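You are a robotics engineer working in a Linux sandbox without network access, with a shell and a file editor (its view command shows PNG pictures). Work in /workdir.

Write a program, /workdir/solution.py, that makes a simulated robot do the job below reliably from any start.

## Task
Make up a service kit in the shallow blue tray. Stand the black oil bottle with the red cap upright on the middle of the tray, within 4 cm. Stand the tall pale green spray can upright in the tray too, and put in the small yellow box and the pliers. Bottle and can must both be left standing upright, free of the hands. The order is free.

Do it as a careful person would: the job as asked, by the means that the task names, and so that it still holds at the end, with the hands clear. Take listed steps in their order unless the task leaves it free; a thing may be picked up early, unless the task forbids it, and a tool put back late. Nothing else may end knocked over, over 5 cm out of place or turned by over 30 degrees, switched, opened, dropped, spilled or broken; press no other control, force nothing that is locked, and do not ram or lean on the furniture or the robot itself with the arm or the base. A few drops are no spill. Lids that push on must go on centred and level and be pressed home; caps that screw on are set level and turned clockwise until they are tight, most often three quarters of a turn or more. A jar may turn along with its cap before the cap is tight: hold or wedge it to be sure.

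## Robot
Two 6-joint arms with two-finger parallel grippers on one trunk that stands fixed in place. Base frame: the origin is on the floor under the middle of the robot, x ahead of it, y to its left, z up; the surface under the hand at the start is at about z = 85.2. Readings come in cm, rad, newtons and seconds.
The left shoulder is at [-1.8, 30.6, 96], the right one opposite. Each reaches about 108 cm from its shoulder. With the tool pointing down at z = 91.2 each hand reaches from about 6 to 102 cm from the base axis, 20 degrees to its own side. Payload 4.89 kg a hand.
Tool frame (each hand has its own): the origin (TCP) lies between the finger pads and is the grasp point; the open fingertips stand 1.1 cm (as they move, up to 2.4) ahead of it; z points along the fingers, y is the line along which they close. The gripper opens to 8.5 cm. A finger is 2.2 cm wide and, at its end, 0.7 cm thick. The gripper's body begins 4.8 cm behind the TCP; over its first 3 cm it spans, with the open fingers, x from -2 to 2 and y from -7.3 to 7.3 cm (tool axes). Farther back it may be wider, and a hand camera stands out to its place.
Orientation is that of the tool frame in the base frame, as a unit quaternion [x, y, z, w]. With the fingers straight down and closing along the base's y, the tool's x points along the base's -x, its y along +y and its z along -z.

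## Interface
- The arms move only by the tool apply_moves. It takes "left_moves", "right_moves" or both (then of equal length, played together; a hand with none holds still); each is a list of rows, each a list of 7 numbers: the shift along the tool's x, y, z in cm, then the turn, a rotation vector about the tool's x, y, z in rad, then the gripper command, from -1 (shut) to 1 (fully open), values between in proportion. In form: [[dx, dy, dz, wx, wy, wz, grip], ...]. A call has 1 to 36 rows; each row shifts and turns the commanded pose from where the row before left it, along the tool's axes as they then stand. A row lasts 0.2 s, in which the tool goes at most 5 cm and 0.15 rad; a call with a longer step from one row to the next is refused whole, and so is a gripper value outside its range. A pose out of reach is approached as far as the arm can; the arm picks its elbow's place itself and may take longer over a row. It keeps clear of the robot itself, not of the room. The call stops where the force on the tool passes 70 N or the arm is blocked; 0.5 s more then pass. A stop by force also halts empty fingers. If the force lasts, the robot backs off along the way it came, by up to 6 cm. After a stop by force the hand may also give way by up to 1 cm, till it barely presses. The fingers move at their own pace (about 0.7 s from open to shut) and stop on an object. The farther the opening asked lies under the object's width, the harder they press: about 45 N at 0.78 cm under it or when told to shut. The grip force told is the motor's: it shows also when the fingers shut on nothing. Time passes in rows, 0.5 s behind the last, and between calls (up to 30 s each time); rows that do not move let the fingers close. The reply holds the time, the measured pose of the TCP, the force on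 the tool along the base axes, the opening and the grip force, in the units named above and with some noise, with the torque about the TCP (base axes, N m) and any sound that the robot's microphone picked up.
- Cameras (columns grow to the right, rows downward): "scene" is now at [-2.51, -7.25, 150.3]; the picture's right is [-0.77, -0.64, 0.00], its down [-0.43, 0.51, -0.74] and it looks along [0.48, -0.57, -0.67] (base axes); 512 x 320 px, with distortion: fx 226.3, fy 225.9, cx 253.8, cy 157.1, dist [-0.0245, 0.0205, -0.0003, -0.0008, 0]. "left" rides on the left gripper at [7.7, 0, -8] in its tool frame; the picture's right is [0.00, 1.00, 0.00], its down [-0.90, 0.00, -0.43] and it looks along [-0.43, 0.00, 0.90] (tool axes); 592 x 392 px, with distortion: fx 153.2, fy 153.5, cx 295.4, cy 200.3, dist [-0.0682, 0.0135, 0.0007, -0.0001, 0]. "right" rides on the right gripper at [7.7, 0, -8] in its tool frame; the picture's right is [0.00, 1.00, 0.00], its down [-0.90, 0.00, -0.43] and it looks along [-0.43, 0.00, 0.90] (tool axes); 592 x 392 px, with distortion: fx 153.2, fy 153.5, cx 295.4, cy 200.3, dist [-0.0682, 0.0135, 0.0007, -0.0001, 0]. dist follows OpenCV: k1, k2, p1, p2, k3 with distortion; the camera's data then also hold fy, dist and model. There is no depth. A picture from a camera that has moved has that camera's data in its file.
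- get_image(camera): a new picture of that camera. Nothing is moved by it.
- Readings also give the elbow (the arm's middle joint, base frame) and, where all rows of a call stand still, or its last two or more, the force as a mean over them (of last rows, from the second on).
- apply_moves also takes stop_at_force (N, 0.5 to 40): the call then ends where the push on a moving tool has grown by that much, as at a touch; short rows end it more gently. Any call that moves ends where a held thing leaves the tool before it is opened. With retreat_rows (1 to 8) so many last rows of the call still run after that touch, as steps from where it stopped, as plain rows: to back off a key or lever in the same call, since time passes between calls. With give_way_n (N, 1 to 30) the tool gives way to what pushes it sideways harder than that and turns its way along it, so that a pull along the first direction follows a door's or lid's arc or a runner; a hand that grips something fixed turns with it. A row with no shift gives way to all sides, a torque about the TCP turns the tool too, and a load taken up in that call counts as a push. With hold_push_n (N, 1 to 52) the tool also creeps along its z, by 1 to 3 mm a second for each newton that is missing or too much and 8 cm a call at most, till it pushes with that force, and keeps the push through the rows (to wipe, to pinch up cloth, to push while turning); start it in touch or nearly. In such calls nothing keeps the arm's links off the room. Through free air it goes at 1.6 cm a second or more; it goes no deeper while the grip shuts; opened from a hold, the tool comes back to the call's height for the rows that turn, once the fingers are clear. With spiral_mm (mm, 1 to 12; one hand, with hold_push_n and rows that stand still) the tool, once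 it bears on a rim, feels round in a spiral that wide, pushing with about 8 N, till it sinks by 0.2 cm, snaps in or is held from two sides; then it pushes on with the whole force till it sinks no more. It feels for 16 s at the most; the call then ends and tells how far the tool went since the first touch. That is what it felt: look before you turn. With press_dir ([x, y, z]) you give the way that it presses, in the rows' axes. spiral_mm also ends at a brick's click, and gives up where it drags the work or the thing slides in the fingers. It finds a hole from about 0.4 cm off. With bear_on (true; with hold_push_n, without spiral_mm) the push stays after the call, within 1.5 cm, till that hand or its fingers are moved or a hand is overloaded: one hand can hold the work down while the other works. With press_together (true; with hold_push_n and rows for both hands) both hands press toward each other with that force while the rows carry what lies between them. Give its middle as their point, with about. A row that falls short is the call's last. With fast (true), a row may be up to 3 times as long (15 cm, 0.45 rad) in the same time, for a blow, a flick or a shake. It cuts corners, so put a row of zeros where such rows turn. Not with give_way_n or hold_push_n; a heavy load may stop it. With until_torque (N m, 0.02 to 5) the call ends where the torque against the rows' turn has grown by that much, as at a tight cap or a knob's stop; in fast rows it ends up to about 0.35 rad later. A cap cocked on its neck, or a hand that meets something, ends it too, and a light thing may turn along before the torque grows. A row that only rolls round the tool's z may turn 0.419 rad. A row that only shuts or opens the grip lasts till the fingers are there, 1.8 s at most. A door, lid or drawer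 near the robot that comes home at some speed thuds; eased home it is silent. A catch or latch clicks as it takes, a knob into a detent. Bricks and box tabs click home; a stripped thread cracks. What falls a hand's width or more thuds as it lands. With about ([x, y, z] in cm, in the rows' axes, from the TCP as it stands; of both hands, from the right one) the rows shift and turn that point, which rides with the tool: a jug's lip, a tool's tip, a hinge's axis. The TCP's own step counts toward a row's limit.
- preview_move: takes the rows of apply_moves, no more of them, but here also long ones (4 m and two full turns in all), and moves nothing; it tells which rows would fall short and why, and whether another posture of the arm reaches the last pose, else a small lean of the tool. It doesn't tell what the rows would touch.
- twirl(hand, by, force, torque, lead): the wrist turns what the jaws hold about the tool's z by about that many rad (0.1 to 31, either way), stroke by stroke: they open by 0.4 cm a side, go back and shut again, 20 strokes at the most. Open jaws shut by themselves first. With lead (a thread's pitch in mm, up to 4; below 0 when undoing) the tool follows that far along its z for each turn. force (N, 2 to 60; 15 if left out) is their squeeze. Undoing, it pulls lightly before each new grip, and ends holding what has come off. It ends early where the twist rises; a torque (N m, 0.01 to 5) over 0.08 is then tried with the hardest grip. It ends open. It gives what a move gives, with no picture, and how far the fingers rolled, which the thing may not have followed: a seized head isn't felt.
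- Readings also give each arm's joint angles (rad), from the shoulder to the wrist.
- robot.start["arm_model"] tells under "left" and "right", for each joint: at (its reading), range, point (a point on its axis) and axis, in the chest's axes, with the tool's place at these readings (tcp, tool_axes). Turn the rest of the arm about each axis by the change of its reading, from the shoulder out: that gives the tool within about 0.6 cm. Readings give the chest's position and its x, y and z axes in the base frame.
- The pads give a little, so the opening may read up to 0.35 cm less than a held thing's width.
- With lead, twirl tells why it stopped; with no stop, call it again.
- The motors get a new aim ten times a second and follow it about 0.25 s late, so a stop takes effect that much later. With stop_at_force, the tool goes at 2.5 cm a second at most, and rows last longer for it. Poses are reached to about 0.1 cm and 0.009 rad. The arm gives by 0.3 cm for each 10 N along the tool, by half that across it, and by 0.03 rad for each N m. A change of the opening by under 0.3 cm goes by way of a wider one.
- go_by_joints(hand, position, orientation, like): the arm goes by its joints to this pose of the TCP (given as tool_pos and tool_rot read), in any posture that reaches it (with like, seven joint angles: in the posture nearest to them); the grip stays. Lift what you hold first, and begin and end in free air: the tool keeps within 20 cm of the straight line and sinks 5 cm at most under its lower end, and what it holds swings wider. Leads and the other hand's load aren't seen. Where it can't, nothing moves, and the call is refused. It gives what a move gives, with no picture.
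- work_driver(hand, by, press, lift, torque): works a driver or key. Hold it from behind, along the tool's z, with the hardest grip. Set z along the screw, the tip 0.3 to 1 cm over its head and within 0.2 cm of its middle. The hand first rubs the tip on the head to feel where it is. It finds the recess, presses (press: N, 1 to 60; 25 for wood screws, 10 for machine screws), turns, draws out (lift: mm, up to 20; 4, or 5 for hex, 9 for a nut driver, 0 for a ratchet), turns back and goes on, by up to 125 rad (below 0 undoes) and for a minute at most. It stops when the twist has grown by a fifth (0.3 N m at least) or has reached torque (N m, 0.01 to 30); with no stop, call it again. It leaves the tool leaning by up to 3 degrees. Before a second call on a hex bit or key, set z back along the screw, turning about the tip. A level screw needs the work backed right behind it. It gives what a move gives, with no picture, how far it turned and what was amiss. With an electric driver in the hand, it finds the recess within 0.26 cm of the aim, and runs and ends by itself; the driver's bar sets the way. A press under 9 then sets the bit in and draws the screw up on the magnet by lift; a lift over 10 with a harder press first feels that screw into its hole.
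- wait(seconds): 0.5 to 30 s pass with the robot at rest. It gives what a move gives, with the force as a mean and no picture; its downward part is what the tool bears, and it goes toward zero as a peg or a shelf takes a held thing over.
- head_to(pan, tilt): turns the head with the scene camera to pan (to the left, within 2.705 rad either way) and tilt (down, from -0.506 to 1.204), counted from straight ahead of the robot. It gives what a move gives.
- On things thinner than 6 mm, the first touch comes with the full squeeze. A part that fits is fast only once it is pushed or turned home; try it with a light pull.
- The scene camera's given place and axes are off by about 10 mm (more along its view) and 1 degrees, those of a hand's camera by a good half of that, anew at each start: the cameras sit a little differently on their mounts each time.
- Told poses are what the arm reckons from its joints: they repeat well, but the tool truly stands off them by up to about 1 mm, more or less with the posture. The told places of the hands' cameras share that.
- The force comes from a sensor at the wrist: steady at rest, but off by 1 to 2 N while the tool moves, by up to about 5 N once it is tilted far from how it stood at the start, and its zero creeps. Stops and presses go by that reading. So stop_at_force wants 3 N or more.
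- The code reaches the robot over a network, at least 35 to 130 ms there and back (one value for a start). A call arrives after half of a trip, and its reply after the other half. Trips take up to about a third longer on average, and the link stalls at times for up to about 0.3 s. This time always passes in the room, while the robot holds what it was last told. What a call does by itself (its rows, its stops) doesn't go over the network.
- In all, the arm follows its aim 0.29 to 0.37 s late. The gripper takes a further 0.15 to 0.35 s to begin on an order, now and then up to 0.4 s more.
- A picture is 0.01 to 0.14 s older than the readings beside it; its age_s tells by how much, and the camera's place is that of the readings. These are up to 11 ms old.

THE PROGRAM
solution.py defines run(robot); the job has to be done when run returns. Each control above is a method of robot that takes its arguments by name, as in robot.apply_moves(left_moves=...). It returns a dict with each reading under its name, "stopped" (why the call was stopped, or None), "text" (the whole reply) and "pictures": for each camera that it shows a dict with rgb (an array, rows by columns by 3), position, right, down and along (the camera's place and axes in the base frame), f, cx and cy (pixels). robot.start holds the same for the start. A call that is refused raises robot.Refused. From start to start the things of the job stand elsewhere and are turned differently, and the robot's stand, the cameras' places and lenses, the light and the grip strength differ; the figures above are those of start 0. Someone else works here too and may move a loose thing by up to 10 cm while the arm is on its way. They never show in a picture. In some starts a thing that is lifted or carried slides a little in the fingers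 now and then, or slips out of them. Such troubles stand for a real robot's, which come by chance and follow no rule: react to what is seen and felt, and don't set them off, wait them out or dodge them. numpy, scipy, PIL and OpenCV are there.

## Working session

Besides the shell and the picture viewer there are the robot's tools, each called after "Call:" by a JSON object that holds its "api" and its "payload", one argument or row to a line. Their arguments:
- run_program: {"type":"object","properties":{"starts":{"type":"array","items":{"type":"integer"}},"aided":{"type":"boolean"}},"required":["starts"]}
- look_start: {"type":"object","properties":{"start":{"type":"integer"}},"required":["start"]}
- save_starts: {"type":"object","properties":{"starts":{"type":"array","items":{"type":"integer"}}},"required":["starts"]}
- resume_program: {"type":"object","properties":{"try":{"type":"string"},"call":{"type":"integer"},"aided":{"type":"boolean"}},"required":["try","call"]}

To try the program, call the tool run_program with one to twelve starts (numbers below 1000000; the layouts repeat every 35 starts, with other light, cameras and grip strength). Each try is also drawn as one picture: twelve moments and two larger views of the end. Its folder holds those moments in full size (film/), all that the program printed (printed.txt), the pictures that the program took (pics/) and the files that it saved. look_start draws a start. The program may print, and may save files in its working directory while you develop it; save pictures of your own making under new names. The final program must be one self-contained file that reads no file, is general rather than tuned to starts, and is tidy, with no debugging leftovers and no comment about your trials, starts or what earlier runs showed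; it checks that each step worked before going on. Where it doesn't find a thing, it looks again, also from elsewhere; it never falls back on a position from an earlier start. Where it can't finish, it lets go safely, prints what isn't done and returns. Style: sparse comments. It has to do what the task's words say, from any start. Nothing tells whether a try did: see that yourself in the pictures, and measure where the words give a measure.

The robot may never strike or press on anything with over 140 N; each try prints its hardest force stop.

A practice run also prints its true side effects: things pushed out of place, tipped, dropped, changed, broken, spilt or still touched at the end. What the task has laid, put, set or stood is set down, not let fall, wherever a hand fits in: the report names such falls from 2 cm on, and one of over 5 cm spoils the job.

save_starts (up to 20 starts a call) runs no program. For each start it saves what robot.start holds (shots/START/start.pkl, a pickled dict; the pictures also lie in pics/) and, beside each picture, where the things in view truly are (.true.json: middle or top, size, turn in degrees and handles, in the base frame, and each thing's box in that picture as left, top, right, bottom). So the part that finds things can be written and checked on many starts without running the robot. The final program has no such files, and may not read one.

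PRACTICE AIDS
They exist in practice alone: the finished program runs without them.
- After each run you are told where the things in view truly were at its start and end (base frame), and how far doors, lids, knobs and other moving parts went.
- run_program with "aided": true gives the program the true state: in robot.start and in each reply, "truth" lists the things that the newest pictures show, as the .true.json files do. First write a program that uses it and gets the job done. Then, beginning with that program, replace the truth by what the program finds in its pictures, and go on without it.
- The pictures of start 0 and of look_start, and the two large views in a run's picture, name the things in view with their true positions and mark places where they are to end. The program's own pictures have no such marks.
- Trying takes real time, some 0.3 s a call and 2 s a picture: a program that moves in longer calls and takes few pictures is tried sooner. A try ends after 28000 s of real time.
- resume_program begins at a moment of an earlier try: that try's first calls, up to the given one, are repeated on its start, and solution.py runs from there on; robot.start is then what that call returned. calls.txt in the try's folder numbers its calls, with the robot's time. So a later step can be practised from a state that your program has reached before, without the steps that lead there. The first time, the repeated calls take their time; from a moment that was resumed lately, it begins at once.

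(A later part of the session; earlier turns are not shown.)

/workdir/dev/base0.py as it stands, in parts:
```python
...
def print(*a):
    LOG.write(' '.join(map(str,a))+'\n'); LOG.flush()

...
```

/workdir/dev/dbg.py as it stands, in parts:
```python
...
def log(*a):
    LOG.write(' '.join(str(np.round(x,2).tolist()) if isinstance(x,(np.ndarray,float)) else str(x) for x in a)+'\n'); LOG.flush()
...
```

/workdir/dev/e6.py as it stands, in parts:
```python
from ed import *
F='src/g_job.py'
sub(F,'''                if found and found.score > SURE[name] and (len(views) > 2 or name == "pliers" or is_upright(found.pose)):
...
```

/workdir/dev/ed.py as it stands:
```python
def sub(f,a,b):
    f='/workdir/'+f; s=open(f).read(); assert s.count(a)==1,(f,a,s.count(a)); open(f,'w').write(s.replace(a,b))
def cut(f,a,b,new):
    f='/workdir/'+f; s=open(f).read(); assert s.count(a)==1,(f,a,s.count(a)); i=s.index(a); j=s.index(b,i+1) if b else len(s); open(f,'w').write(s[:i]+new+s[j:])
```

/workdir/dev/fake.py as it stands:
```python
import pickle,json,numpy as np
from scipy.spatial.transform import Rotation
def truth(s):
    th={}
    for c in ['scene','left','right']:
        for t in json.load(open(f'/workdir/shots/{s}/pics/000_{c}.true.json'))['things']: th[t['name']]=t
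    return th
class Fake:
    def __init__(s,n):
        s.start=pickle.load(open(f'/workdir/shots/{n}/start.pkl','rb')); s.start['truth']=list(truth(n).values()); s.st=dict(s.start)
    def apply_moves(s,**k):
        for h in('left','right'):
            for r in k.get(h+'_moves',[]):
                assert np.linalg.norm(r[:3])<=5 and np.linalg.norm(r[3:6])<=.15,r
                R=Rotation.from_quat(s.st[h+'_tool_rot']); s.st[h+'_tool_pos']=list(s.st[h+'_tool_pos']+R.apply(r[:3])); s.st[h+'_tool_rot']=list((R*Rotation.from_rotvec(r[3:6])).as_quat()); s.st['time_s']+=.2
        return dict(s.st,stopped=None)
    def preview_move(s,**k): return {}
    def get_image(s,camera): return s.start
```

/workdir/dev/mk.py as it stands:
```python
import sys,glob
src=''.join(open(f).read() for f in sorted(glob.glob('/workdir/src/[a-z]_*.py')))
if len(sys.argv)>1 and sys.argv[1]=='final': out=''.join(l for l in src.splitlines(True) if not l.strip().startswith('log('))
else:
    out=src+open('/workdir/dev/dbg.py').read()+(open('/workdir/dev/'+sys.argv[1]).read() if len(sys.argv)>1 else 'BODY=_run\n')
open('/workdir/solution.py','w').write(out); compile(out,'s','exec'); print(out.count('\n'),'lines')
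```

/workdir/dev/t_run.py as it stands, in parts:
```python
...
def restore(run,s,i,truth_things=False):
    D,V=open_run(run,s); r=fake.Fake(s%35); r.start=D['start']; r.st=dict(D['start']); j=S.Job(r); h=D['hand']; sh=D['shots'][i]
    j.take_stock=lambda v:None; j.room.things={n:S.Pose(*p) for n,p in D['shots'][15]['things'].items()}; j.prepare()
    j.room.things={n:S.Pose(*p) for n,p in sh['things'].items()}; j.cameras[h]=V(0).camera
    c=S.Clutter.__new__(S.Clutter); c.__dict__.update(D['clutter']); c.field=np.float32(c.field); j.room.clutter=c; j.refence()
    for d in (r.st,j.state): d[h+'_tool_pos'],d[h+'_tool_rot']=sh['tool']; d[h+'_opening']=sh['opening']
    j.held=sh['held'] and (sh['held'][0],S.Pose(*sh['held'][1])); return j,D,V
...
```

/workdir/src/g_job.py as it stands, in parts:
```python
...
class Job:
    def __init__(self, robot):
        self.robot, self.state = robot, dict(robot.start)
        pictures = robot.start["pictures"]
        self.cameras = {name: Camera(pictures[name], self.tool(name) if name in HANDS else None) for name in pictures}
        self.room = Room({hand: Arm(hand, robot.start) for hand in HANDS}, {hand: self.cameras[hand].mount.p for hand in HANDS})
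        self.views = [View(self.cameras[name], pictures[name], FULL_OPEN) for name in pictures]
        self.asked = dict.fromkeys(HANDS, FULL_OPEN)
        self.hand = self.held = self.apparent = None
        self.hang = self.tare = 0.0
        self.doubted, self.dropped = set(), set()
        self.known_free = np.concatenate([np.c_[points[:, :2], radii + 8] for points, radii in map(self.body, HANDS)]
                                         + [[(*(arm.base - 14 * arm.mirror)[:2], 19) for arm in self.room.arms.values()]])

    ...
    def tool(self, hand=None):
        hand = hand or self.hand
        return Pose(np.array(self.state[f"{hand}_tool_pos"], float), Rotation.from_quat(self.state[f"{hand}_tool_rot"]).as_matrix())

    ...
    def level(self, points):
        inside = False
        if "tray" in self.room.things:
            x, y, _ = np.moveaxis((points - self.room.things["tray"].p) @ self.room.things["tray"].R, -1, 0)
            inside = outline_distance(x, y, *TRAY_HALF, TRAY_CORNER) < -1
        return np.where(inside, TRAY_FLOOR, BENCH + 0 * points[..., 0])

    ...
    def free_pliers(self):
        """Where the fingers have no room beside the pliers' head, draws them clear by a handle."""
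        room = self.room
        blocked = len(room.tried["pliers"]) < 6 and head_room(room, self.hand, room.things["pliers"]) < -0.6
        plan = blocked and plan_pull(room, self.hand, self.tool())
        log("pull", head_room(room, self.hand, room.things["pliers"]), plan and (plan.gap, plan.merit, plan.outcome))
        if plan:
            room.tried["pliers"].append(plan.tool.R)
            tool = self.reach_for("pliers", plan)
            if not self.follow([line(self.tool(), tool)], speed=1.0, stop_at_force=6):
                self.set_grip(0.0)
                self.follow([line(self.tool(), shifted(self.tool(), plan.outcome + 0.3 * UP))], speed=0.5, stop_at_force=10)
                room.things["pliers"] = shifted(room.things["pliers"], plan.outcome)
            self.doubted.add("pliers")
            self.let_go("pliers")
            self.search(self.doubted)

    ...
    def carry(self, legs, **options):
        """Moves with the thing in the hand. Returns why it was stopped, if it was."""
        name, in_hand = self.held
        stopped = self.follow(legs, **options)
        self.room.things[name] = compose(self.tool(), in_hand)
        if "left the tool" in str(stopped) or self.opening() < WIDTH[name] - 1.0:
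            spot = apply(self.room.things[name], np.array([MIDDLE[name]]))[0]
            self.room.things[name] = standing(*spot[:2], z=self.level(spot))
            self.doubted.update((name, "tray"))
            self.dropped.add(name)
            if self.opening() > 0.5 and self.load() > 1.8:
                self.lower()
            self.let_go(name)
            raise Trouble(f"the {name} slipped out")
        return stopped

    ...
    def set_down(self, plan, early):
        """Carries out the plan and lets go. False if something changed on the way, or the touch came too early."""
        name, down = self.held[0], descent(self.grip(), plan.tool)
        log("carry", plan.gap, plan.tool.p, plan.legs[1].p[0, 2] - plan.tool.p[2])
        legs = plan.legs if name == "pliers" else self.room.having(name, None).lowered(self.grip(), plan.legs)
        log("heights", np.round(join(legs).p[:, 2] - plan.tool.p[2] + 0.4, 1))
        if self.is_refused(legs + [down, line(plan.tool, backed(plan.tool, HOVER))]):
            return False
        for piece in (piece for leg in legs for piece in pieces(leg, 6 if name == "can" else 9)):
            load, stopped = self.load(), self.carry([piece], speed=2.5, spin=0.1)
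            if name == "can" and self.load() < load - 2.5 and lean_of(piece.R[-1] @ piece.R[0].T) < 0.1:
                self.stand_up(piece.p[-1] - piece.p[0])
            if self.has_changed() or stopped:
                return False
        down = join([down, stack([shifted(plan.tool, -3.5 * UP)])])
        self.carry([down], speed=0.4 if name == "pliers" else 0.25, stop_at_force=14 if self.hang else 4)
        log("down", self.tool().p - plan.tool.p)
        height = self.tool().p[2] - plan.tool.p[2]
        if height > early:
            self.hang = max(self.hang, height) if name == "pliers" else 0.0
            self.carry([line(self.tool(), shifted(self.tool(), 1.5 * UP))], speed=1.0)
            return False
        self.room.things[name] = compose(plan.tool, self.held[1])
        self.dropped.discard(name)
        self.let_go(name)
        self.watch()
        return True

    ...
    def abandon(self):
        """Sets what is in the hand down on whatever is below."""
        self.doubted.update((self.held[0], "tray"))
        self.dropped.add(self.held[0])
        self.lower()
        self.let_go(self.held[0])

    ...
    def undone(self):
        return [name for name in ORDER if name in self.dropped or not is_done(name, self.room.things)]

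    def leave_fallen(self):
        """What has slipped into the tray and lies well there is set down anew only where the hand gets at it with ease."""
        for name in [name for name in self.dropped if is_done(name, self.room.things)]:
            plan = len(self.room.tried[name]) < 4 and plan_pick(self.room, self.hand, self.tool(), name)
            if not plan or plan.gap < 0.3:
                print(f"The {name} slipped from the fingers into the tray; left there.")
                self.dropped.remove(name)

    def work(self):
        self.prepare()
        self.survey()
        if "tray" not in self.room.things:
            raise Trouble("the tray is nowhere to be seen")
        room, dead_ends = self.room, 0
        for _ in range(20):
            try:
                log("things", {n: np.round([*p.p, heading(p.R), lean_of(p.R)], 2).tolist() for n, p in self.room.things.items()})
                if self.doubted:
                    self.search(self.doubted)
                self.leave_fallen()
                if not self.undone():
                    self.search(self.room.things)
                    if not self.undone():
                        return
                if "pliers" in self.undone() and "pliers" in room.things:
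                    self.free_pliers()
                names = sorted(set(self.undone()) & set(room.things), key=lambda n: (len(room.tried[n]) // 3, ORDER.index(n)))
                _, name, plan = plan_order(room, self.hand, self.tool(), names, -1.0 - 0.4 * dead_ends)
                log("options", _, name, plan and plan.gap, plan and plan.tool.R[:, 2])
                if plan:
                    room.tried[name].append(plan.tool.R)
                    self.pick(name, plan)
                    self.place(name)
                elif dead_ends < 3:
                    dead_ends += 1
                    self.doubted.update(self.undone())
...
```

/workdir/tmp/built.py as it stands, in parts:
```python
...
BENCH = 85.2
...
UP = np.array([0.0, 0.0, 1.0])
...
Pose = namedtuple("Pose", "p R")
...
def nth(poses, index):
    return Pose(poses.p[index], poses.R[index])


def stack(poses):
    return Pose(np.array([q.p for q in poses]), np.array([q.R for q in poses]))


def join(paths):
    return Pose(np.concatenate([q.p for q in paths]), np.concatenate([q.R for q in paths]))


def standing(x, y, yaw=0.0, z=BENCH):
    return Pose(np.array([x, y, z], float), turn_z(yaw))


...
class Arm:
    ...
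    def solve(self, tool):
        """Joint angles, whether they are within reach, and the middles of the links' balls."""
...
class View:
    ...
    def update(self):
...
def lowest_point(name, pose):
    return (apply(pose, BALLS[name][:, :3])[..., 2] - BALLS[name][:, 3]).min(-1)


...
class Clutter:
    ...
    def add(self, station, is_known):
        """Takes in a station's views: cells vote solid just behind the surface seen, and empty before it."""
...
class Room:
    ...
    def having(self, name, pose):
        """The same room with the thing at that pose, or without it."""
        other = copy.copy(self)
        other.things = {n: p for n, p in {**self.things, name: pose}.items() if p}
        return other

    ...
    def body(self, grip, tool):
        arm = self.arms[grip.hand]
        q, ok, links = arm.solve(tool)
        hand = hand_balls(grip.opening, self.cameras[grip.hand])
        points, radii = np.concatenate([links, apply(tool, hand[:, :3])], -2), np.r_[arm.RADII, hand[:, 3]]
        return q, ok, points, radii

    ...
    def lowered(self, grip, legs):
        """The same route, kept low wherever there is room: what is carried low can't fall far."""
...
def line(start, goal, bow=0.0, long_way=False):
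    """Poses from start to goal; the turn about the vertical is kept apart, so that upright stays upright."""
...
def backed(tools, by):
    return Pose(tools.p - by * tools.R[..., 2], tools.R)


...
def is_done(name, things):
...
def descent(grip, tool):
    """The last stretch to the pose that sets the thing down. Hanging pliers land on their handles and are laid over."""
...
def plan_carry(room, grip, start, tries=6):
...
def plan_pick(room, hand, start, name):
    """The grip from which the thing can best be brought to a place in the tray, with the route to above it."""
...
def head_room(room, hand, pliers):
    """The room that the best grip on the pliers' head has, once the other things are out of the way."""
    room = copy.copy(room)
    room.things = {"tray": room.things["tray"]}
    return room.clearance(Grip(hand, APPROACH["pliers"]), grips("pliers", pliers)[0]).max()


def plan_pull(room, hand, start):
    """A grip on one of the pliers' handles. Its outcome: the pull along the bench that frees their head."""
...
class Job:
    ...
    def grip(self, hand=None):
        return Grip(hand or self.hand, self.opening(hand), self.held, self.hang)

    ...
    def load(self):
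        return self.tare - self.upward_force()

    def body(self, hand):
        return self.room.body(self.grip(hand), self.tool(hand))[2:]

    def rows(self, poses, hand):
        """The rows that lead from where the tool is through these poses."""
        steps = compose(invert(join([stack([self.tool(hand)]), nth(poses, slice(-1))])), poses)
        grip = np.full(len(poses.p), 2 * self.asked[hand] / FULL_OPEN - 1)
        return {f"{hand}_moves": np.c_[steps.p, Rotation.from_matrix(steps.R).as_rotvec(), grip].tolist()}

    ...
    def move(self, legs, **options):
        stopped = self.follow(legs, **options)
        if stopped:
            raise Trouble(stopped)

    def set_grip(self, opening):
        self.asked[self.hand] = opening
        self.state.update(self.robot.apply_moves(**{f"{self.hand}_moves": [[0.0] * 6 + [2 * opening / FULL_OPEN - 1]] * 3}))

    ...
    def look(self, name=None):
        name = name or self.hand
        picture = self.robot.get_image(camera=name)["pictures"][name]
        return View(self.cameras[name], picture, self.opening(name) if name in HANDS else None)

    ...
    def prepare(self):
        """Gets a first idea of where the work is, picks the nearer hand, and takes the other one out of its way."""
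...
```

View /workdir/tmp/a.png

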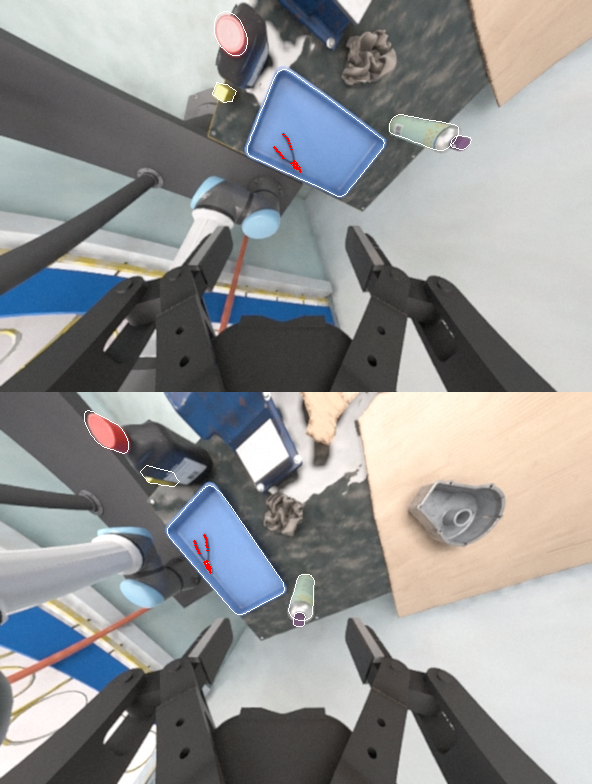

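```bash
cd /workdir && python - <<'E'
import sys; sys.path.insert(0,'dev')
from ed import *
f='src/g_job.py'
sub(f,"self.doubted, self.dropped = set(), set()","self.doubted, self.falls = set(), {}")
sub(f,"""        room = self.room
        blocked = len(room.tried["pliers"]) < 6 and head_room(room, self.hand, room.things["pliers"]) < -0.6
        plan = blocked and plan_pull(room, self.hand, self.tool())
        log("pull", head_room(room, self.hand, room.things["pliers"]), plan and (plan.gap, plan.merit, plan.outcome))
        if plan:
""","""        room = self.room
        wanted = "pliers" in self.undone() and "pliers" in room.things and len(room.tried["pliers"]) < 7
        plan = wanted and head_room(room, self.hand, room.things["pliers"]) < -0.6 and plan_pull(room, self.hand, self.tool())
        if plan:
            log("pull", head_room(room, self.hand, room.things["pliers"]), plan and (plan.gap, plan.merit, plan.outcome))
""")
sub(f,"""            self.room.things[name] = standing(*spot[:2], z=self.level(spot))
            self.doubted.update((name, "tray"))
            self.dropped.add(name)
""","""            self.falls[name] = lowest_point(name, self.room.things[name]) - BENCH
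            self.room.things[name] = standing(*spot[:2], z=self.level(spot))
            self.doubted.update((name, "tray"))
""")
sub(f,"self.dropped.discard(name)","self.falls.pop(name, None)")
sub(f,"self.dropped.add(self.held[0])","self.falls[self.held[0]] = 0.0")
sub(f,"if name in self.dropped or not","if name in self.falls or not")
cut(f,"    def leave_fallen(self):","    def work(self):",'''    def leave_fallen(self):
        """What has slipped into the tray and lies well there is set down anew, unless the hand can't get at it."""
        for name in [name for name in self.falls if is_done(name, self.room.things)]:
            hard_fall = self.falls[name] > 3
            plan = len(self.room.tried[name]) < 4 + 4 * hard_fall and plan_pick(self.room, self.hand, self.tool(), name)
            if not plan or plan.gap < (-0.8 if hard_fall else 0.3):
                print(f"The {name} slipped from the fingers into the tray; left there.")
                del self.falls[name]

''')
sub(f,"""                self.leave_fallen()
""","""                self.free_pliers()
                self.leave_fallen()
""")
sub(f,"""                if "pliers" in self.undone() and "pliers" in room.things:
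                    self.free_pliers()
""","")
E
grep -n dropped src/*.py; grep -h -B3 -A1 REFUSED runs/041_start37/log.txt | cut -c1-330; grep -h REFUSED runs/0[2-4]*/log.txt | sed 's/.*(row [0-9]*: //; s/;.*//' | sort | uniq -c; grep -l REFUSED runs/0[2-4]*/log.txt | wc -l;  ls runs/0[2-4]*/log.txt | wc -l
```

```text
slide can 0 0.25 0.6 0.6
carry 0.75 [31.52, -69.87, 101.15] 10.5
heights [1.0, 2.4, 2.4, 2.4, 2.4, 2.4, 2.4, 2.4, 2.4, 2.4, 2.4, 2.4, 2.4, 2.4, 2.4, 2.9, 4.4, 5.9, 6.4, 6.9, 6.9, 6.9, 8.4, 9.9, 10.9, 10.9, 10.9, 10.9, 10.9, 10.9, 8.9, 6.9, 4.9, 2.9]
REFUSED row 9, 10, 11, 12, 13, 14, 15, 16, 17, 18, 19, 20, 21, 22, 23, 24, 25, 34, 35, 36 (row 9: the arm would meet the robot's body; short by 1.4 cm and 0.035 rad; another posture of the arm reaches the last pose)
#115 pic 45 right 
slide can 0 0.25 0.61 0.61
carry 1.1 [31.51, -69.85, 101.15] 10.5
heights [1.0, 2.4, 2.4, 2.4, 2.4, 2.4, 2.4, 2.4, 2.4, 2.4, 3.4, 4.9, 6.4, 7.9, 9.4, 10.9, 10.9, 10.9, 10.9, 10.9, 10.9, 10.9, 10.4, 10.4, 8.5, 6.6, 4.8, 2.9]
REFUSED row 16, 17, 18, 19, 20, 21, 22, 23, 34, 35, 36 (row 16: the arm would meet the robot's body; short by 1.8 cm and 0.035 rad; another posture of the arm reaches the last pose)
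#117 pic 46 right 
slide can 0 0.25 0.6 0.6
carry 0.75 [31.5, -69.84, 101.15] 10.5
heights [1.0, 2.4, 2.4, 2.4, 2.4, 2.4, 2.4, 2.4, 2.4, 2.4, 3.4, 4.9, 6.4, 7.9, 9.4, 10.9, 10.9, 10.9, 10.9, 10.9, 10.9, 10.9, 10.9, 10.9, 8.9, 6.9, 4.9, 2.9]
REFUSED row 35, 36 (row 35: the arm would meet the robot's body; short by 1.6 cm and 0.0 rad; no clear posture reaches the last pose from here; it does with the tool turned by [0.035, 0.105, -0.244] rad about the base axes)
#119 pic 47 right 
--
slide can 0 0.0 0.69 0.69
carry 0.73 [31.49, -69.9, 101.06] 10.5
heights [1.0, 2.4, 2.4, 2.4, 2.4, 2.4, 2.4, 2.4, 2.4, 2.4, 3.4, 4.9, 6.4, 7.9, 9.4, 10.9, 10.9, 10.9, 10.9, 10.9, 10.9, 10.9, 10.4, 10.4, 8.5, 6.6, 4.8, 2.9]
REFUSED row 35, 36 (row 35: the arm would meet the robot's body; short by 1.6 cm and 0.0 rad; no clear posture reaches the last pose from here; it does with the tool turned by [-0.035, -0.105, 0.244] rad about the base axes)
#143 pic 57 right 
--
#153 pic 61 right can [69.9, -71.1, 95.7] -165.0; button [69.9, -71.1, 107.6] 
things {'tray': [31.36, -56.38, 85.2, 1.58, 0.0], 'bottle': [50.25, -25.92, 85.2, 1.57, 0.0], 'box': [38.48, -69.82, 85.6, -0.51, 0.0], 'can': [69.97, -71.12, 85.2, -0.6, 0.0], 'pliers': [34.26, -44.85, 85.6, 0.01, 0.0]}
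options 0.0 can 0.59 [-0.62, -0.53, -0.57]
REFUSED row 5, 6, 7, 8, 9, 10, 11, 12, 13, 14, 15 (row 5: the arm would meet the robot's body; short by 0.4 cm and 0.07 rad; another posture of the arm reaches the last pose)
TROUBLE no way to take hold of the can
     22 the arm would meet the robot's body
7
97
```

```bash
cd /workdir && python dev/mk.py && cd dev && cat > e15.py <<'E'
from t_run import *
import re
j,D,V=restore('041',37,44)
room=j.room; t=j.tool(); g=j.grip(); print(g.held[0], np.round(t.p,1), np.round(t.R[:,2],2))
plan=S.plan_carry(room,g,t); legs=room.having('can',None).lowered(g,plan.legs); down=S.descent(g,plan.tool)
path=S.join(legs+[down,S.line(plan.tool,S.backed(plan.tool,7))]); path=S.nth(path,np.linspace(0,len(path.p)-1,36).round().astype(int))
q,ok,pts,rad=room.body(g,path); np.set_printoptions(suppress=True,linewidth=200)
print(room.arms[j.hand].base)
for i in range(36): print(i+1,np.round(path.p[i]),np.round(q[i],2),'elbow',np.round(pts[i,5]),'w',np.round(pts[i,14]),np.round(pts[i,19]))
E
python e15.py; grep -B1 -A1 -h REFUSED ../runs/0[2-3]*/log.txt | cut -c1-250 | head -50
```

```text
1821 lines
can [ 70.1 -71.  101.7] [ 0.39 -0.82 -0.43]
[  6.01 -42.    96.01]
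1 [ 70. -71. 102.] [-0.41  0.54  1.85  3.41  2.21  0.36] elbow [ 26. -50. 132.] w [ 51. -61. 104.] [ 61. -51. 112.]
2 [ 70. -71. 103.] [-0.41  0.52  1.85  3.37  2.21  0.36] elbow [ 26. -50. 133.] w [ 51. -61. 105.] [ 61. -51. 113.]
3 [ 70. -71. 103.] [-0.41  0.52  1.85  3.37  2.21  0.36] elbow [ 26. -50. 133.] w [ 51. -61. 105.] [ 61. -51. 113.]
4 [ 67. -68. 103.] [-0.34  0.48  1.9   3.3   2.36  0.49] elbow [ 25. -48. 134.] w [ 50. -57. 106.] [ 60. -47. 113.]
5 [ 66. -66. 103.] [-0.31  0.45  1.92  3.24  2.43  0.58] elbow [ 24. -47. 134.] w [ 50. -55. 106.] [ 60. -45. 113.]
6 [ 64. -65. 103.] [-0.28  0.43  1.95  3.16  2.49  0.67] elbow [ 23. -46. 135.] w [ 49. -54. 106.] [ 60. -43. 113.]
7 [ 63. -63. 103.] [-0.25  0.4   1.97  3.07  2.55  0.78] elbow [ 22. -45. 135.] w [ 49. -52. 107.] [ 59. -42. 113.]
8 [ 61. -62. 103.] [-0.22  0.37  1.98  2.95  2.6   0.9 ] elbow [ 21. -45. 136.] w [ 48. -51. 108.] [ 59. -40. 113.]
9 [ 60. -61. 103.] [-0.2   0.34  2.    2.81  2.64  1.04] elbow [ 20. -44. 136.] w [ 48. -50. 109.] [ 59. -39. 113.]
10 [ 57. -59. 103.] [-0.17  0.27  2.    2.48  2.69  1.35] elbow [ 17. -43. 137.] w [ 47. -48. 111.] [ 59. -37. 113.]
11 [ 56. -58. 103.] [-0.16  0.24  2.    2.3   2.7   1.5 ] elbow [ 16. -43. 137.] w [ 47. -48. 113.] [ 58. -37. 113.]
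12 [ 54. -58. 103.] [-0.15  0.22  1.99  2.14  2.7   1.65] elbow [ 15. -43. 138.] w [ 46. -47. 114.] [ 58. -36. 113.]
13 [ 53. -58. 103.] [-0.15  0.2   1.98  1.98  2.69  1.78] elbow [ 14. -43. 138.] w [ 46. -47. 115.] [ 58. -36. 113.]
14 [ 51. -57. 104.] [-0.15  0.18  1.96  1.84  2.68  1.9 ] elbow [ 13. -42. 138.] w [ 46. -48. 117.] [ 58. -36. 114.]
15 [ 50. -57. 105.] [-0.16  0.14  1.93  1.69  2.66  2.  ] elbow [ 12. -42. 138.] w [ 46. -48. 119.] [ 57. -37. 115.]
16 [ 47. -58. 107.] [-0.2   0.1   1.89  1.47  2.63  2.15] elbow [ 10. -42. 138.] w [ 46. -49. 122.] [ 57. -39. 117.]
17 [ 45. -59. 108.] [-0.23  0.09  1.88  1.4   2.61  2.2 ] elbow [ 10. -42. 138.] w [ 45. -50. 123.] [ 56. -40. 118.]
18 [ 44. -60. 108.] [-0.26  0.08  1.88  1.36  2.6   2.24] elbow [  9. -42. 138.] w [ 45. -51. 124.] [ 56. -41. 118.]
19 [ 42. -60. 108.] [-0.29  0.07  1.88  1.33  2.59  2.28] elbow [  9. -42. 138.] w [ 44. -53. 124.] [ 55. -43. 118.]
20 [ 41. -61. 109.] [-0.33  0.05  1.86  1.26  2.58  2.3 ] elbow [  8. -42. 138.] w [ 43. -54. 125.] [ 55. -45. 119.]
21 [ 39. -63. 111.] [-0.38  0.03  1.84  1.2   2.57  2.32] elbow [  7. -42. 138.] w [ 42. -56. 127.] [ 54. -47. 121.]
22 [ 36. -65. 112.] [-0.48  0.    1.83  1.16  2.56  2.34] elbow [  7. -41. 139.] w [ 40. -59. 128.] [ 53. -51. 122.]
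23 [ 35. -67. 112.] [-0.53  0.    1.84  1.15  2.56  2.34] elbow [  6. -41. 139.] w [ 39. -61. 128.] [ 52. -54. 122.]
24 [ 33. -68. 112.] [-0.59 -0.    1.84  1.15  2.56  2.34] elbow [  6. -41. 139.] w [ 38. -62. 128.] [ 51. -56. 122.]
25 [ 32. -70. 112.] [-0.65 -0.    1.84  1.15  2.56  2.34] elbow [  6. -41. 139.] w [ 37. -64. 128.] [ 50. -59. 122.]
26 [ 32. -70. 112.] [-0.65 -0.    1.84  1.15  2.56  2.34] elbow [  6. -41. 139.] w [ 37. -64. 128.] [ 50. -59. 122.]
27 [ 32. -70. 110.] [-0.65  0.01  1.88  1.21  2.56  2.34] elbow [  7. -42. 139.] w [ 37. -64. 126.] [ 50. -59. 120.]
28 [ 32. -70. 106.] [-0.65  0.05  1.95  1.31  2.56  2.34] elbow [  8. -43. 138.] w [ 37. -64. 122.] [ 50. -59. 116.]
29 [ 32. -70. 104.] [-0.65  0.07  1.98  1.37  2.56  2.34] elbow [  9. -43. 138.] w [ 37. -64. 120.] [ 50. -59. 114.]
30 [ 32. -70. 104.] [-0.65  0.07  1.98  1.37  2.56  2.34] elbow [  9. -43. 138.] w [ 37. -64. 120.] [ 50. -59. 114.]
31 [ 32. -70. 102.] [-0.65  0.09  2.    1.4   2.56  2.34] elbow [  9. -44. 138.] w [ 37. -64. 119.] [ 50. -59. 113.]
32 [ 32. -70. 101.] [-0.65  0.1   2.02  1.44  2.56  2.34] elbow [ 10. -44. 138.] w [ 37. -64. 118.] [ 50. -59. 111.]
33 [ 32. -70. 101.] [-0.65  0.1   2.02  1.44  2.56  2.34] elbow [ 10. -44. 138.] w [ 37. -64. 118.] [ 50. -59. 111.]
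34 [ 34. -68. 103.] [-0.59  0.14  1.92  1.31  2.52  2.43] elbow [ 11. -45. 138.] w [ 40. -64. 120.] [ 53. -57. 113.]
35 [ 36. -67. 103.] [-0.56  0.15  1.87  1.25  2.5   2.46] elbow [ 12. -45. 138.] w [ 42. -63. 121.] [ 55. -56. 114.]
36 [ 37. -67. 104.] [-0.53  0.17  1.82  1.19  2.48  2.49] elbow [ 13. -45. 138.] w [ 43. -63. 122.] [ 56. -56. 114.]
#31 pic 11 right 
REFUSED row 36 (row 36: the arm would meet the robot's body; short by 2.9 cm and 0.0 rad; no clear posture reaches the last pose from here; it does with the tool turned by [-0.035, 0.244, -0.087] rad about the base axes)
#34 t=59.8 apply r 18  p [23.5, -21.33, 129.68] o 8.51 F [0.1, -0.7, -2.0] q1 0.87  
--
carry 0.48 [31.01, -70.06, 101.16] 10.5
REFUSED row 35, 36 (row 35: the arm would meet the robot's body; short by 1.4 cm and 0.0 rad; no clear posture reaches the last pose from here; it does with the tool turned by [-0.035, -0.105, 0.244] rad about the base axes)
#134 pic 51 right 
--
carry -0.21 [31.0, -68.56, 101.16] 9.0
REFUSED row 34, 35, 36 (row 34: the arm would meet the robot's body; short by 1.1 cm and 0.0 rad; no clear posture reaches the last pose from here; it does with the tool turned by [-0.035, -0.105, 0.244] rad about the base axes)
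#136 pic 52 right 
--
carry -0.41 [31.0, -68.56, 101.16] 4.0
REFUSED row 34, 35, 36 (row 34: the arm would meet the robot's body; short by 1.0 cm and 0.0 rad; no clear posture reaches the last pose from here; it does with the tool turned by [-0.035, -0.105, 0.244] rad about the base axes)
#138 pic 53 right 
--
carry -0.41 [31.0, -68.56, 101.16] 4.0
REFUSED row 34, 35, 36 (row 34: the arm would meet the robot's body; short by 1.0 cm and 0.0 rad; no clear posture reaches the last pose from here; it does with the tool turned by [-0.035, -0.105, 0.244] rad about the base axes)
#140 pic 54 right 
--
carry -0.41 [31.0, -68.56, 101.16] 4.0
REFUSED row 34, 35, 36 (row 34: the arm would meet the robot's body; short by 1.0 cm and 0.0 rad; no clear posture reaches the last pose from here; it does with the tool turned by [-0.035, -0.105, 0.244] rad about the base axes)
#142 pic 55 right 
--
carry -0.41 [31.0, -68.56, 101.16] 4.0
REFUSED row 34, 35, 36 (row 34: the arm would meet the robot's body; short by 1.0 cm and 0.0 rad; no clear posture reaches the last pose from here; it does with the tool turned by [-0.035, -0.105, 0.244] rad about the base axes)
#144 pic 56 right 
--
carry -0.41 [31.0, -68.56, 101.16] 4.0
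REFUSED row 34, 35, 36 (row 34: the arm would meet the robot's body; short by 1.0 cm and 0.0 rad; no clear posture reaches the last pose from here; it does with the tool turned by [-0.035, -0.105, 0.244] rad about the base axes)
#146 pic 57 right 
--
carry -0.41 [31.0, -68.56, 101.16] 4.0
REFUSED row 34, 35, 36 (row 34: the arm would meet the robot's body; short by 1.0 cm and 0.0 rad; no clear posture reaches the last pose from here; it does with the tool turned by [-0.035, -0.105, 0.244] rad about the base axes)
#148 pic 58 right 
--
carry -0.41 [31.0, -68.56, 101.16] 4.0
REFUSED row 34, 35, 36 (row 34: the arm would meet the robot's body; short by 1.0 cm and 0.0 rad; no clear posture reaches the last pose from here; it does with the tool turned by [-0.035, -0.105, 0.244] rad about the base axes)
#150 pic 59 right 
--
options 0.98 bottle -0.78 [-0.45, -0.02, -0.89]
REFUSED row 35, 36 (row 35: the arm would meet the robot's body; short by 0.8 cm and 0.0 rad; no clear posture reaches the last pose from here; it does with the tool turned by [-0.227, -0.017, 0.122] rad about the base axes)
TROUBLE no way to take hold of the bottle
--
options 0.98 bottle -0.78 [-0.45, -0.02, -0.89]
REFUSED row 35, 36 (row 35: the arm would meet the robot's body; short by 0.9 cm and 0.0 rad; no clear posture reaches the last pose from here; it does with the tool turned by [-0.227, -0.017, 0.122] rad about the base axes)
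TROUBLE no way to take hold of the bottle
--
backers box 4 [0.83, 0.7, 0.19, 0.93, 0.79]
REFUSED row 35 (row 35: the arm would meet the robot's body; short by 2.3 cm and 0.0 rad; another posture of the arm reaches the last pose)
```

```bash
cd /workdir/dev && cat >> e15.py <<'E'
print(len(rad))
for i in range(36):
    d=np.linalg.norm(pts[i,33:,None]-pts[i,None,7:18],axis=-1)-rad[33:,None]-rad[7:18]
    c=d[-2:]; a,b=np.unravel_index(d.argmin(),d.shape); print(i+1,round(d.min(),1),a+33,b+7,'cam',np.round(c.min(),1),c.min(0).argmin()+7,end=' | ')
E
python e15.py | tail -2; cat x_prev.py; cat t_prev.py | head -30
```

```text
57
1 0.6 51 16 cam 6.3 15 | 2 0.6 51 16 cam 6.3 15 | 3 0.6 51 16 cam 6.3 15 | 4 0.5 51 16 cam 5.7 15 | 5 0.4 51 16 cam 5.3 14 | 6 0.3 51 16 cam 5.1 14 | 7 0.2 51 16 cam 4.9 14 | 8 0.1 36 14 cam 5.0 14 | 9 -0.3 36 14 cam 5.2 14 | 10 -0.3 36 14 cam 5.9 14 | 11 0.1 36 14 cam 6.4 14 | 12 0.1 51 16 cam 6.8 14 | 13 0.1 51 16 cam 7.3 14 | 14 0.1 51 16 cam 7.6 14 | 15 0.1 51 16 cam 8.0 14 | 16 0.0 54 14 cam 8.5 14 | 17 -0.0 54 14 cam 8.7 14 | 18 -0.0 54 14 cam 8.8 14 | 19 0.0 54 14 cam 9.0 14 | 20 0.0 54 14 cam 9.0 14 | 21 0.1 54 14 cam 9.1 14 | 22 0.1 54 14 cam 9.2 14 | 23 0.1 54 14 cam 9.2 14 | 24 0.1 54 14 cam 9.2 14 | 25 0.1 54 14 cam 9.2 14 | 26 0.1 54 14 cam 9.2 14 | 27 0.1 54 14 cam 9.2 14 | 28 0.1 54 14 cam 9.2 14 | 29 0.1 54 14 cam 9.2 14 | 30 0.1 54 14 cam 9.2 14 | 31 0.1 54 14 cam 9.2 14 | 32 0.1 54 14 cam 9.2 14 | 33 0.1 54 14 cam 9.2 14 | 34 0.3 51 16 cam 9.6 14 | 35 0.3 51 16 cam 9.7 14 | 36 0.3 51 16 cam 9.9 14 | 
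def BODY(robot):
    job=Job(robot); job.prepare(); h=job.hand; arm=job.room.arms[h]; rng=np.random.default_rng(1); out=[]
    t=job.tool(); job.move([line(t,Pose(np.array([50,-40,120.]),t.R))]); t=job.tool()
    while len(out)<260:
        R=tool_axes(rng.uniform(-np.pi,np.pi),rng.uniform(-1.35,1.35)); z=rng.uniform(88,135); a=rng.uniform(-1.3,0.5)
        d=np.array([np.cos(a),np.sin(a),0]); A=Pose(d*60+z*UP,R); B=Pose(d*12+z*UP,R)
        l1=line(t,A)
        if not arm.solve(l1)[1].all(): continue
        l2=line(A,B); ok=arm.solve(l2)[1]; n=len(ok) if ok.all() else np.argmin(ok)
        if n<8: continue
        l2=nth(l2,slice(n)); P=join([nth(l1,np.linspace(0,len(l1.p)-1,8).round().astype(int)),nth(l2,slice(1,None))])
        st=compose(invert(nth(P,slice(-1))),nth(P,slice(1,None)))
        rows=np.c_[st.p,Rotation.from_matrix(st.R).as_rotvec(),np.ones(len(st.p))].tolist()
        r=robot.preview_move(right_moves=rows); out.append((tuple(P),r['text']))
    pickle.dump(out,open('prev.pkl','wb')); job.look()
from t_find import *
import fake,re,collections
O=pickle.load(open('/workdir/runs/018_start18/prev.pkl','rb')); r=fake.Fake(18); j=S.Job(r); j.take_stock=lambda v:None; j.room.things={'box':S.standing(40,-50),'can':S.standing(40,-50)}; j.prepare()
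print(collections.Counter(re.sub(r'[-0-9.]+','#',t)[:150] for _,t in O).most_common(12))
print([t for _,t in O][:4])
room=j.room; g=S.Grip('right',8.5); free=[]; hits=[]
for P,t in O:
    P=S.Pose(*P); m=re.search(r'\(row (\d+): (.*?); short by ([\d.]+) cm',t); n=len(P.p)
    if m:
        n=int(m[1]); 
        q,ok,pts,rad=room.body(g,S.nth(P,n)); 
        if 'body' in m[2]: hits.append((pts,float(m[3]),q))
        else: print(m[2],np.round(P.p[n]))
    q,ok,pts,rad=room.body(g,S.nth(P,slice(n))); free.append(pts)
free=np.concatenate(free); print(free.shape,len(hits))
for pts,by,q in hits:
    d=np.hypot(pts[:,0]+3,pts[:,1])-rad; b=d.argmin(); print('short %.1f ball %d at %s surf-dist %.1f'%(by,b,np.round(pts[b]),d[b]),np.round(q,1))
import matplotlib; matplotlib.use('Agg'); import matplotlib.pyplot as plt
f,ax=plt.subplots(1,2,figsize=(14,7)); big=rad>4
D=np.hypot(free[...,0],free[...,1])-rad
ax[0].plot(D[:,big].ravel(),free[:,big,2].ravel(),'.',ms=1); ax[0].set_xlim(-5,25); ax[1].plot(free[:,big,0].ravel(),free[:,big,1].ravel(),'.',ms=1); ax[1].set_xlim(-25,25); ax[1].set_ylim(-30,20)
for pts,by,q in hits:
    d=np.hypot(pts[:,0],pts[:,1])-rad; b=d.argmin(); ax[0].plot(d[b],pts[b,2],'rx'); ax[1].plot(*pts[b,:2],'rx')
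plt.savefig('/workdir/v/m.png',dpi=70)
```

```bash
cd /workdir && cat > dev/fk.py <<'E'
def fk(arm,q):
    q=np.atleast_2d(q); q1,q2,q3,q4,q5,q6=q.T; out=np.c_[np.cos(q1),np.sin(q1),0*q1]; side=np.cross(UP,out)
    al=lambda a: np.sin(a)[:,None]*out+np.cos(a)[:,None]*UP
    pitch=q2+q3+np.pi/2-q4; link=al(pitch); w=arm.UPPER*al(q2)+arm.FORE*al(q2+q3)+arm.SIDE*side+arm.LINK*link
    z=np.cos(q5)[:,None]*side+np.sin(q5)[:,None]*al(pitch+np.pi/2); x=-np.cos(q6)[:,None]*link+np.sin(q6)[:,None]*np.cross(z,-link)
    return Pose(arm.base+w+arm.TOOL*z,np.stack([x,np.cross(z,x),z],-1))
E
cat dev/fk.py > dev/x_self.py; cat >> dev/x_self.py <<'E'
def BODY(robot):
    job=Job(robot); job.prepare(); h=job.hand; arm=job.room.arms[h]; out=[]
    q0=np.array([-0.6,0.0,1.7,1.7,1.57,0]); job.move([line(job.tool(),nth(fk(arm,q0),0))]); q0=arm.solve(job.tool())[0]
    for grip in (0.0,):
      job.set_grip(grip)
      for q4 in np.arange(0.0,4.01,0.5):
        for q6 in np.arange(-2.8,2.81,0.4):
          for end in (2.85,0.3):
            a=np.r_[q0[:3],q4,1.57,q6]; b=a.copy(); b[4]=1.57+0.5*np.sign(end-1.57); c=a.copy(); c[4]=end
            Q=np.r_[np.linspace(q0,a,9)[1:],[(a+b)/2],np.linspace(b,c,26)]
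            r=robot.preview_move(**job.rows(fk(arm,Q),h)); out.append((grip,Q,r.get(h+' hand would fall short')))
    pickle.dump(out,open('self.pkl','wb')); job.look()
E
python dev/mk.py x_self.py
```

```text
1838 lines
```

Call:
{"api": "run_program", "payload": {
  "starts": [2],
  "aided": true
}}

```text
start 2: the program ran to its end; ended at 27 s after 276 calls; force stops 0; side effects: none; picture: runs/042_start2/film.png
truly, at the start (base frame, cm): motor oil bottle middle [50.0, -26.0, 96.3], turned 90.0 degrees; blue tray top [31.0, -56.5, 85.6], turned 90.0 degrees; parts cleaner can middle [69.9, -71.1, 95.7], turned -165.0 degrees; yellow spark plug box middle [40.8, -24.9, 89.4], turned 72.0 degrees; blue parts tray middle [31.0, -56.5, 87.1], turned 90.0 degrees; blue pliers middle [73.3, -57.2, 85.7], turned 0.0 degrees; lid middle [50.0, -26.0, 106.7], turned 90.0 degrees; oily rag middle [59.1, -46.2, 89.5], turned 130.0 degrees; sliding vice jaw middle [63.0, -19.3, 96.0], slid to 0.8 (shut 0.0, open 8.0); vice handle middle [61.6, -10.0, 86.3], turned to 576.0 degrees (shut 0.0, open 5760.0); pliers handle middle [74.9, -55.4, 85.7], turned to -0.0 degrees (shut 0.0, open 32.0)
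truly, at the end (base frame, cm): motor oil bottle middle [50.0, -26.0, 96.3], turned 90.0 degrees; blue tray top [31.0, -56.5, 85.6], turned 90.0 degrees; parts cleaner can middle [69.9, -71.1, 95.7], turned -165.0 degrees; yellow spark plug box middle [40.8, -24.9, 89.4], turned 72.0 degrees; blue parts tray middle [31.0, -56.5, 87.1], turned 90.0 degrees; blue pliers middle [73.3, -57.2, 85.7], turned 0.0 degrees; oily rag middle [59.1, -46.2, 89.5], turned 130.0 degrees; pliers handle middle [74.9, -55.4, 85.7], turned to -0.0 degrees (shut 0.0, open 32.0); lid middle [50.0, -26.0, 106.7], turned 90.0 degrees; sliding vice jaw middle [63.0, -19.3, 96.0], slid to 0.8 (shut 0.0, open 8.0)
truly, parts that move: sliding vice jaw slides from 0 (shut) to 80 (open) mm: 8 at the start, 8 to 8 on the way, 8 at the end; vice handle turns from 0 (shut) to 5760 (open) degrees: 576 at the start, 576 to 576 on the way, 576 at the end; pliers handle turns from 0 (shut) to 32 (open) degrees: -0 at the start, -0 to -0 on the way, -0 at the end
```

```bash
cd /workdir/dev && cat > e16.py <<'E'
import pickle,re,numpy as np,collections
O=pickle.load(open('/workdir/runs/042_start2/self.pkl','rb'))
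print(collections.Counter(re.sub(r'[-0-9.]+','#',t.split('(',1)[1])[:60] if t else None for _,_,t in O))
for e in (0,1):
    T=[]
    for g,Q,t in O[e::2]:
        if not t: T.append('  -  '); continue
        rows=np.int32(re.findall(r'\d+',t.split('(')[0]))-1; r=rows[rows>8]
        T.append(('%.2f'%Q[r[0],4] if len(r) else 'erly')+('b' if 'body' in t else '?'))
    print('q6  ',' '.join('%5.1f'%x for x in np.arange(-2.8,2.81,.4)))
    for i in range(9): print('%.1f '%(i*.5),' '.join(T[15*i:15*i+15]))
print(O[100][2])
E
python e16.py
```

```text
Counter({None: 260, "row #: the arm would meet the robot's body; short by # cm an": 10})
q6    -2.8  -2.4  -2.0  -1.6  -1.2  -0.8  -0.4  -0.0   0.4   0.8   1.2   1.6   2.0   2.4   2.8
0.0    -   2.38b 2.19b 2.19b 2.32b 2.76b   -     -     -   2.38b 2.19b 2.19b 2.35b 2.79b   -  
0.5    -     -     -     -     -     -     -     -     -     -     -     -     -     -     -  
1.0    -     -     -     -     -     -     -     -     -     -     -     -     -     -     -  
1.5    -     -     -     -     -     -     -     -     -     -     -     -     -     -     -  
2.0    -     -     -     -     -     -     -     -     -     -     -     -     -     -     -  
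2.5    -     -     -     -     -     -     -     -     -     -     -     -     -     -     -  
3.0    -     -     -     -     -     -     -     -     -     -     -     -     -     -     -  
3.5    -     -     -     -     -     -     -     -     -     -     -     -     -     -     -  
4.0    -     -     -     -     -     -     -     -     -     -     -     -     -     -     -  
q6    -2.8  -2.4  -2.0  -1.6  -1.2  -0.8  -0.4  -0.0   0.4   0.8   1.2   1.6   2.0   2.4   2.8
0.0    -     -     -     -     -     -     -     -     -     -     -     -     -     -     -  
0.5    -     -     -     -     -     -     -     -     -     -     -     -     -     -     -  
1.0    -     -     -     -     -     -     -     -     -     -     -     -     -     -     -  
1.5    -     -     -     -     -     -     -     -     -     -     -     -     -     -     -  
2.0    -     -     -     -     -     -     -     -     -     -     -     -     -     -     -  
2.5    -     -     -     -     -     -     -     -     -     -     -     -     -     -     -  
3.0    -     -     -     -     -     -     -     -     -     -     -     -     -     -     -  
3.5    -     -     -     -     -     -     -     -     -     -     -     -     -     -     -  
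4.0    -     -     -     -     -     -     -     -     -     -     -     -     -     -     -  
None
```

```bash
cd /workdir && cat dev/fk.py > dev/x_self.py; cat >> dev/x_self.py <<'E'
def BODY(robot):
    job=Job(robot); job.prepare(); h=job.hand; arm=job.room.arms[h]; out=[]
    q0=np.array([-0.6,0.0,1.7,1.7,1.57,0]); job.move([line(job.tool(),nth(fk(arm,q0),0))]); q0=arm.solve(job.tool())[0]
    for grip in (0.0,6.5,8.5):
      job.set_grip(grip)
      for qe in ([-0.53,0.17,1.82,1.19,2.48,2.49],[-0.17,0.27,2.,2.48,2.69,1.35],[-0.2,0.1,1.89,1.47,2.63,2.15]):
          Q=np.linspace(q0,qe,36)[1:]
          r=robot.preview_move(**job.rows(fk(arm,Q),h)); print(grip,qe,r.get(h+' hand would fall short'))
    for grip in (6.5,8.5):
      job.set_grip(grip)
      for q4 in np.arange(-0.5,4.01,0.5):
        for q6 in np.arange(-2.8,2.81,0.4):
          for end in (2.85,):
            a=np.r_[q0[:3],q4,1.57,q6]; b=a.copy(); b[4]=1.57+0.5*np.sign(end-1.57); c=a.copy(); c[4]=end
            Q=np.r_[np.linspace(q0,a,9)[1:],[(a+b)/2],np.linspace(b,c,26)]
            r=robot.preview_move(**job.rows(fk(arm,Q),h)); out.append((grip,Q,r.get(h+' hand would fall short')))
    pickle.dump(out,open('self.pkl','wb')); job.look()
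E
python dev/mk.py x_self.py; sed -i 's/042_/043_/; s/O\[e::2\]/O[150*e:150*e+150]/; s/range(9)/range(10)/; s/(i\*.5)/(i*.5-.5)/' dev/e16.py
```

```text
1843 lines
```

Call:
{"api": "run_program", "payload": {
  "starts": [2],
  "aided": true
}}

```text
start 2: the program ran to its end; ended at 36 s after 319 calls; force stops 0; side effects: none; picture: runs/043_start2/film.png
truly, at the start (base frame, cm): motor oil bottle middle [50.0, -26.0, 96.3], turned 90.0 degrees; blue tray top [31.0, -56.5, 85.6], turned 90.0 degrees; parts cleaner can middle [69.9, -71.1, 95.7], turned -165.0 degrees; yellow spark plug box middle [40.8, -24.9, 89.4], turned 72.0 degrees; blue parts tray middle [31.0, -56.5, 87.1], turned 90.0 degrees; blue pliers middle [73.3, -57.2, 85.7], turned 0.0 degrees; lid middle [50.0, -26.0, 106.7], turned 90.0 degrees; oily rag middle [59.1, -46.2, 89.5], turned 130.0 degrees; sliding vice jaw middle [63.0, -19.3, 96.0], slid to 0.8 (shut 0.0, open 8.0); vice handle middle [61.6, -10.0, 86.3], turned to 576.0 degrees (shut 0.0, open 5760.0); pliers handle middle [74.9, -55.4, 85.7], turned to -0.0 degrees (shut 0.0, open 32.0)
truly, at the end (base frame, cm): motor oil bottle middle [50.0, -26.0, 96.3], turned 90.0 degrees; blue tray top [31.0, -56.5, 85.6], turned 90.0 degrees; parts cleaner can middle [69.9, -71.1, 95.7], turned -165.0 degrees; yellow spark plug box middle [40.8, -24.9, 89.4], turned 72.0 degrees; blue parts tray middle [31.0, -56.5, 87.1], turned 90.0 degrees; blue pliers middle [73.3, -57.2, 85.7], turned 0.0 degrees; oily rag middle [59.1, -46.2, 89.5], turned 130.0 degrees; pliers handle middle [74.9, -55.4, 85.7], turned to -0.0 degrees (shut 0.0, open 32.0); lid middle [50.0, -26.0, 106.7], turned 90.0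 degrees; sliding vice jaw middle [63.0, -19.3, 96.0], slid to 0.8 (shut 0.0, open 8.0)
truly, parts that move: sliding vice jaw slides from 0 (shut) to 80 (open) mm: 8 at the start, 8 to 8 on the way, 8 at the end; vice handle turns from 0 (shut) to 5760 (open) degrees: 576 at the start, 576 to 576 on the way, 576 at the end; pliers handle turns from 0 (shut) to 32 (open) degrees: -0 at the start, -0 to -0 on the way, -0 at the end
0.0 [-0.53, 0.17, 1.82, 1.19, 2.48, 2.49] None
0.0 [-0.17, 0.27, 2.0, 2.48, 2.69, 1.35] None
0.0 [-0.2, 0.1, 1.89, 1.47, 2.63, 2.15] None
6.5 [-0.53, 0.17, 1.82, 1.19, 2.48, 2.49] None
6.5 [-0.17, 0.27, 2.0, 2.48, 2.69, 1.35] row 34, 35 (row 34: the arm would meet the robot's body; short by 0.3 cm and 0.052 rad; another posture of the arm reaches the last pose)
6.5 [-0.2, 0.1, 1.89, 1.47, 2.63, 2.15] None
8.5 [-0.53, 0.17, 1.82, 1.19, 2.48, 2.49] None
8.5 [-0.17, 0.27, 2.0, 2.48, 2.69, 1.35] row 33, 34, 35 (row 33: the arm would meet the robot's body; short by 0.3 cm and 0.052 rad; another posture of the arm reaches the last pose)
8.5 [-0.2, 0.1, 1.89, 1.47, 2.63, 2.15] None
```

```bash
cd /workdir/dev && python e16.py
```

```text
Counter({"row #: the arm would meet the robot's body; short by # cm an": 165, None: 135})
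q6    -2.8  -2.4  -2.0  -1.6  -1.2  -0.8  -0.4  -0.0   0.4   0.8   1.2   1.6   2.0   2.4   2.8
-0.5  2.07b 2.07b 2.07b 2.07b 2.07b 2.07b 2.07b 2.07b 2.07b 2.07b 2.07b 2.07b 2.07b 2.07b 2.07b
0.0    -   2.23b 2.07b 2.07b 2.16b 2.69b   -     -     -   2.23b 2.07b 2.07b 2.19b 2.73b   -  
0.5    -   2.73b 2.63b 2.63b 2.79b   -     -     -     -   2.69b 2.63b 2.63b 2.85b   -     -  
1.0    -   2.73b 2.69b 2.76b   -     -     -     -     -   2.69b 2.73b 2.79b   -     -     -  
1.5    -   2.66b 2.66b 2.73b   -     -     -     -     -   2.66b 2.66b 2.76b   -     -     -  
2.0    -   2.63b 2.63b 2.69b   -     -     -     -     -   2.63b 2.63b 2.73b   -     -     -  
2.5    -   2.63b 2.63b 2.69b 2.85b   -     -     -     -   2.63b 2.63b 2.69b   -     -     -  
3.0    -   2.66b 2.66b 2.69b 2.85b   -     -     -     -   2.63b 2.63b 2.73b   -     -     -  
3.5    -   2.76b 2.69b 2.73b   -     -     -     -     -   2.73b 2.69b 2.76b   -     -     -  
4.0  2.73b 2.69b 2.69b 2.76b   -     -     -   2.79b 2.73b 2.69b 2.69b 2.79b   -     -     -  
q6    -2.8  -2.4  -2.0  -1.6  -1.2  -0.8  -0.4  -0.0   0.4   0.8   1.2   1.6   2.0   2.4   2.8
-0.5  2.07b 2.07b 2.07b 2.07b 2.07b 2.07b 2.07b 2.07b 2.07b 2.07b 2.07b 2.07b 2.07b 2.07b 2.07b
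0.0    -   2.07b 2.07b 2.07b 2.16b 2.38b   -     -     -   2.07b 2.07b 2.07b 2.16b 2.41b   -  
0.5    -   2.66b 2.60b 2.60b 2.79b   -     -     -     -   2.63b 2.60b 2.60b 2.82b   -     -  
1.0    -   2.66b 2.66b 2.73b   -     -     -     -     -   2.66b 2.66b 2.76b   -     -     -  
1.5    -   2.60b 2.60b 2.69b   -     -     -     -     -   2.60b 2.60b 2.73b   -     -     -  
2.0    -   2.57b 2.57b 2.66b 2.85b   -     -     -     -   2.57b 2.57b 2.69b   -     -     -  
2.5    -   2.57b 2.57b 2.63b 2.82b   -     -     -     -   2.57b 2.57b 2.66b 2.85b   -     -  
3.0    -   2.60b 2.60b 2.66b 2.82b   -     -     -     -   2.60b 2.60b 2.66b 2.85b   -     -  
3.5    -   2.66b 2.63b 2.69b 2.85b   -     -     -   2.85b 2.63b 2.63b 2.69b   -     -     -  
4.0  2.69b 2.66b 2.66b 2.73b   -     -     -   2.76b 2.66b 2.66b 2.66b 2.76b   -     -     -  
row 28, 29, 30, 31, 32, 33, 34, 35 (row 28: the arm would meet the robot's body; short by 1.0 cm and 0.035 rad; no clear posture reaches the last pose from here; it does with the tool turned by [0.122, 0.0, -0.227] rad about the base axes)
```

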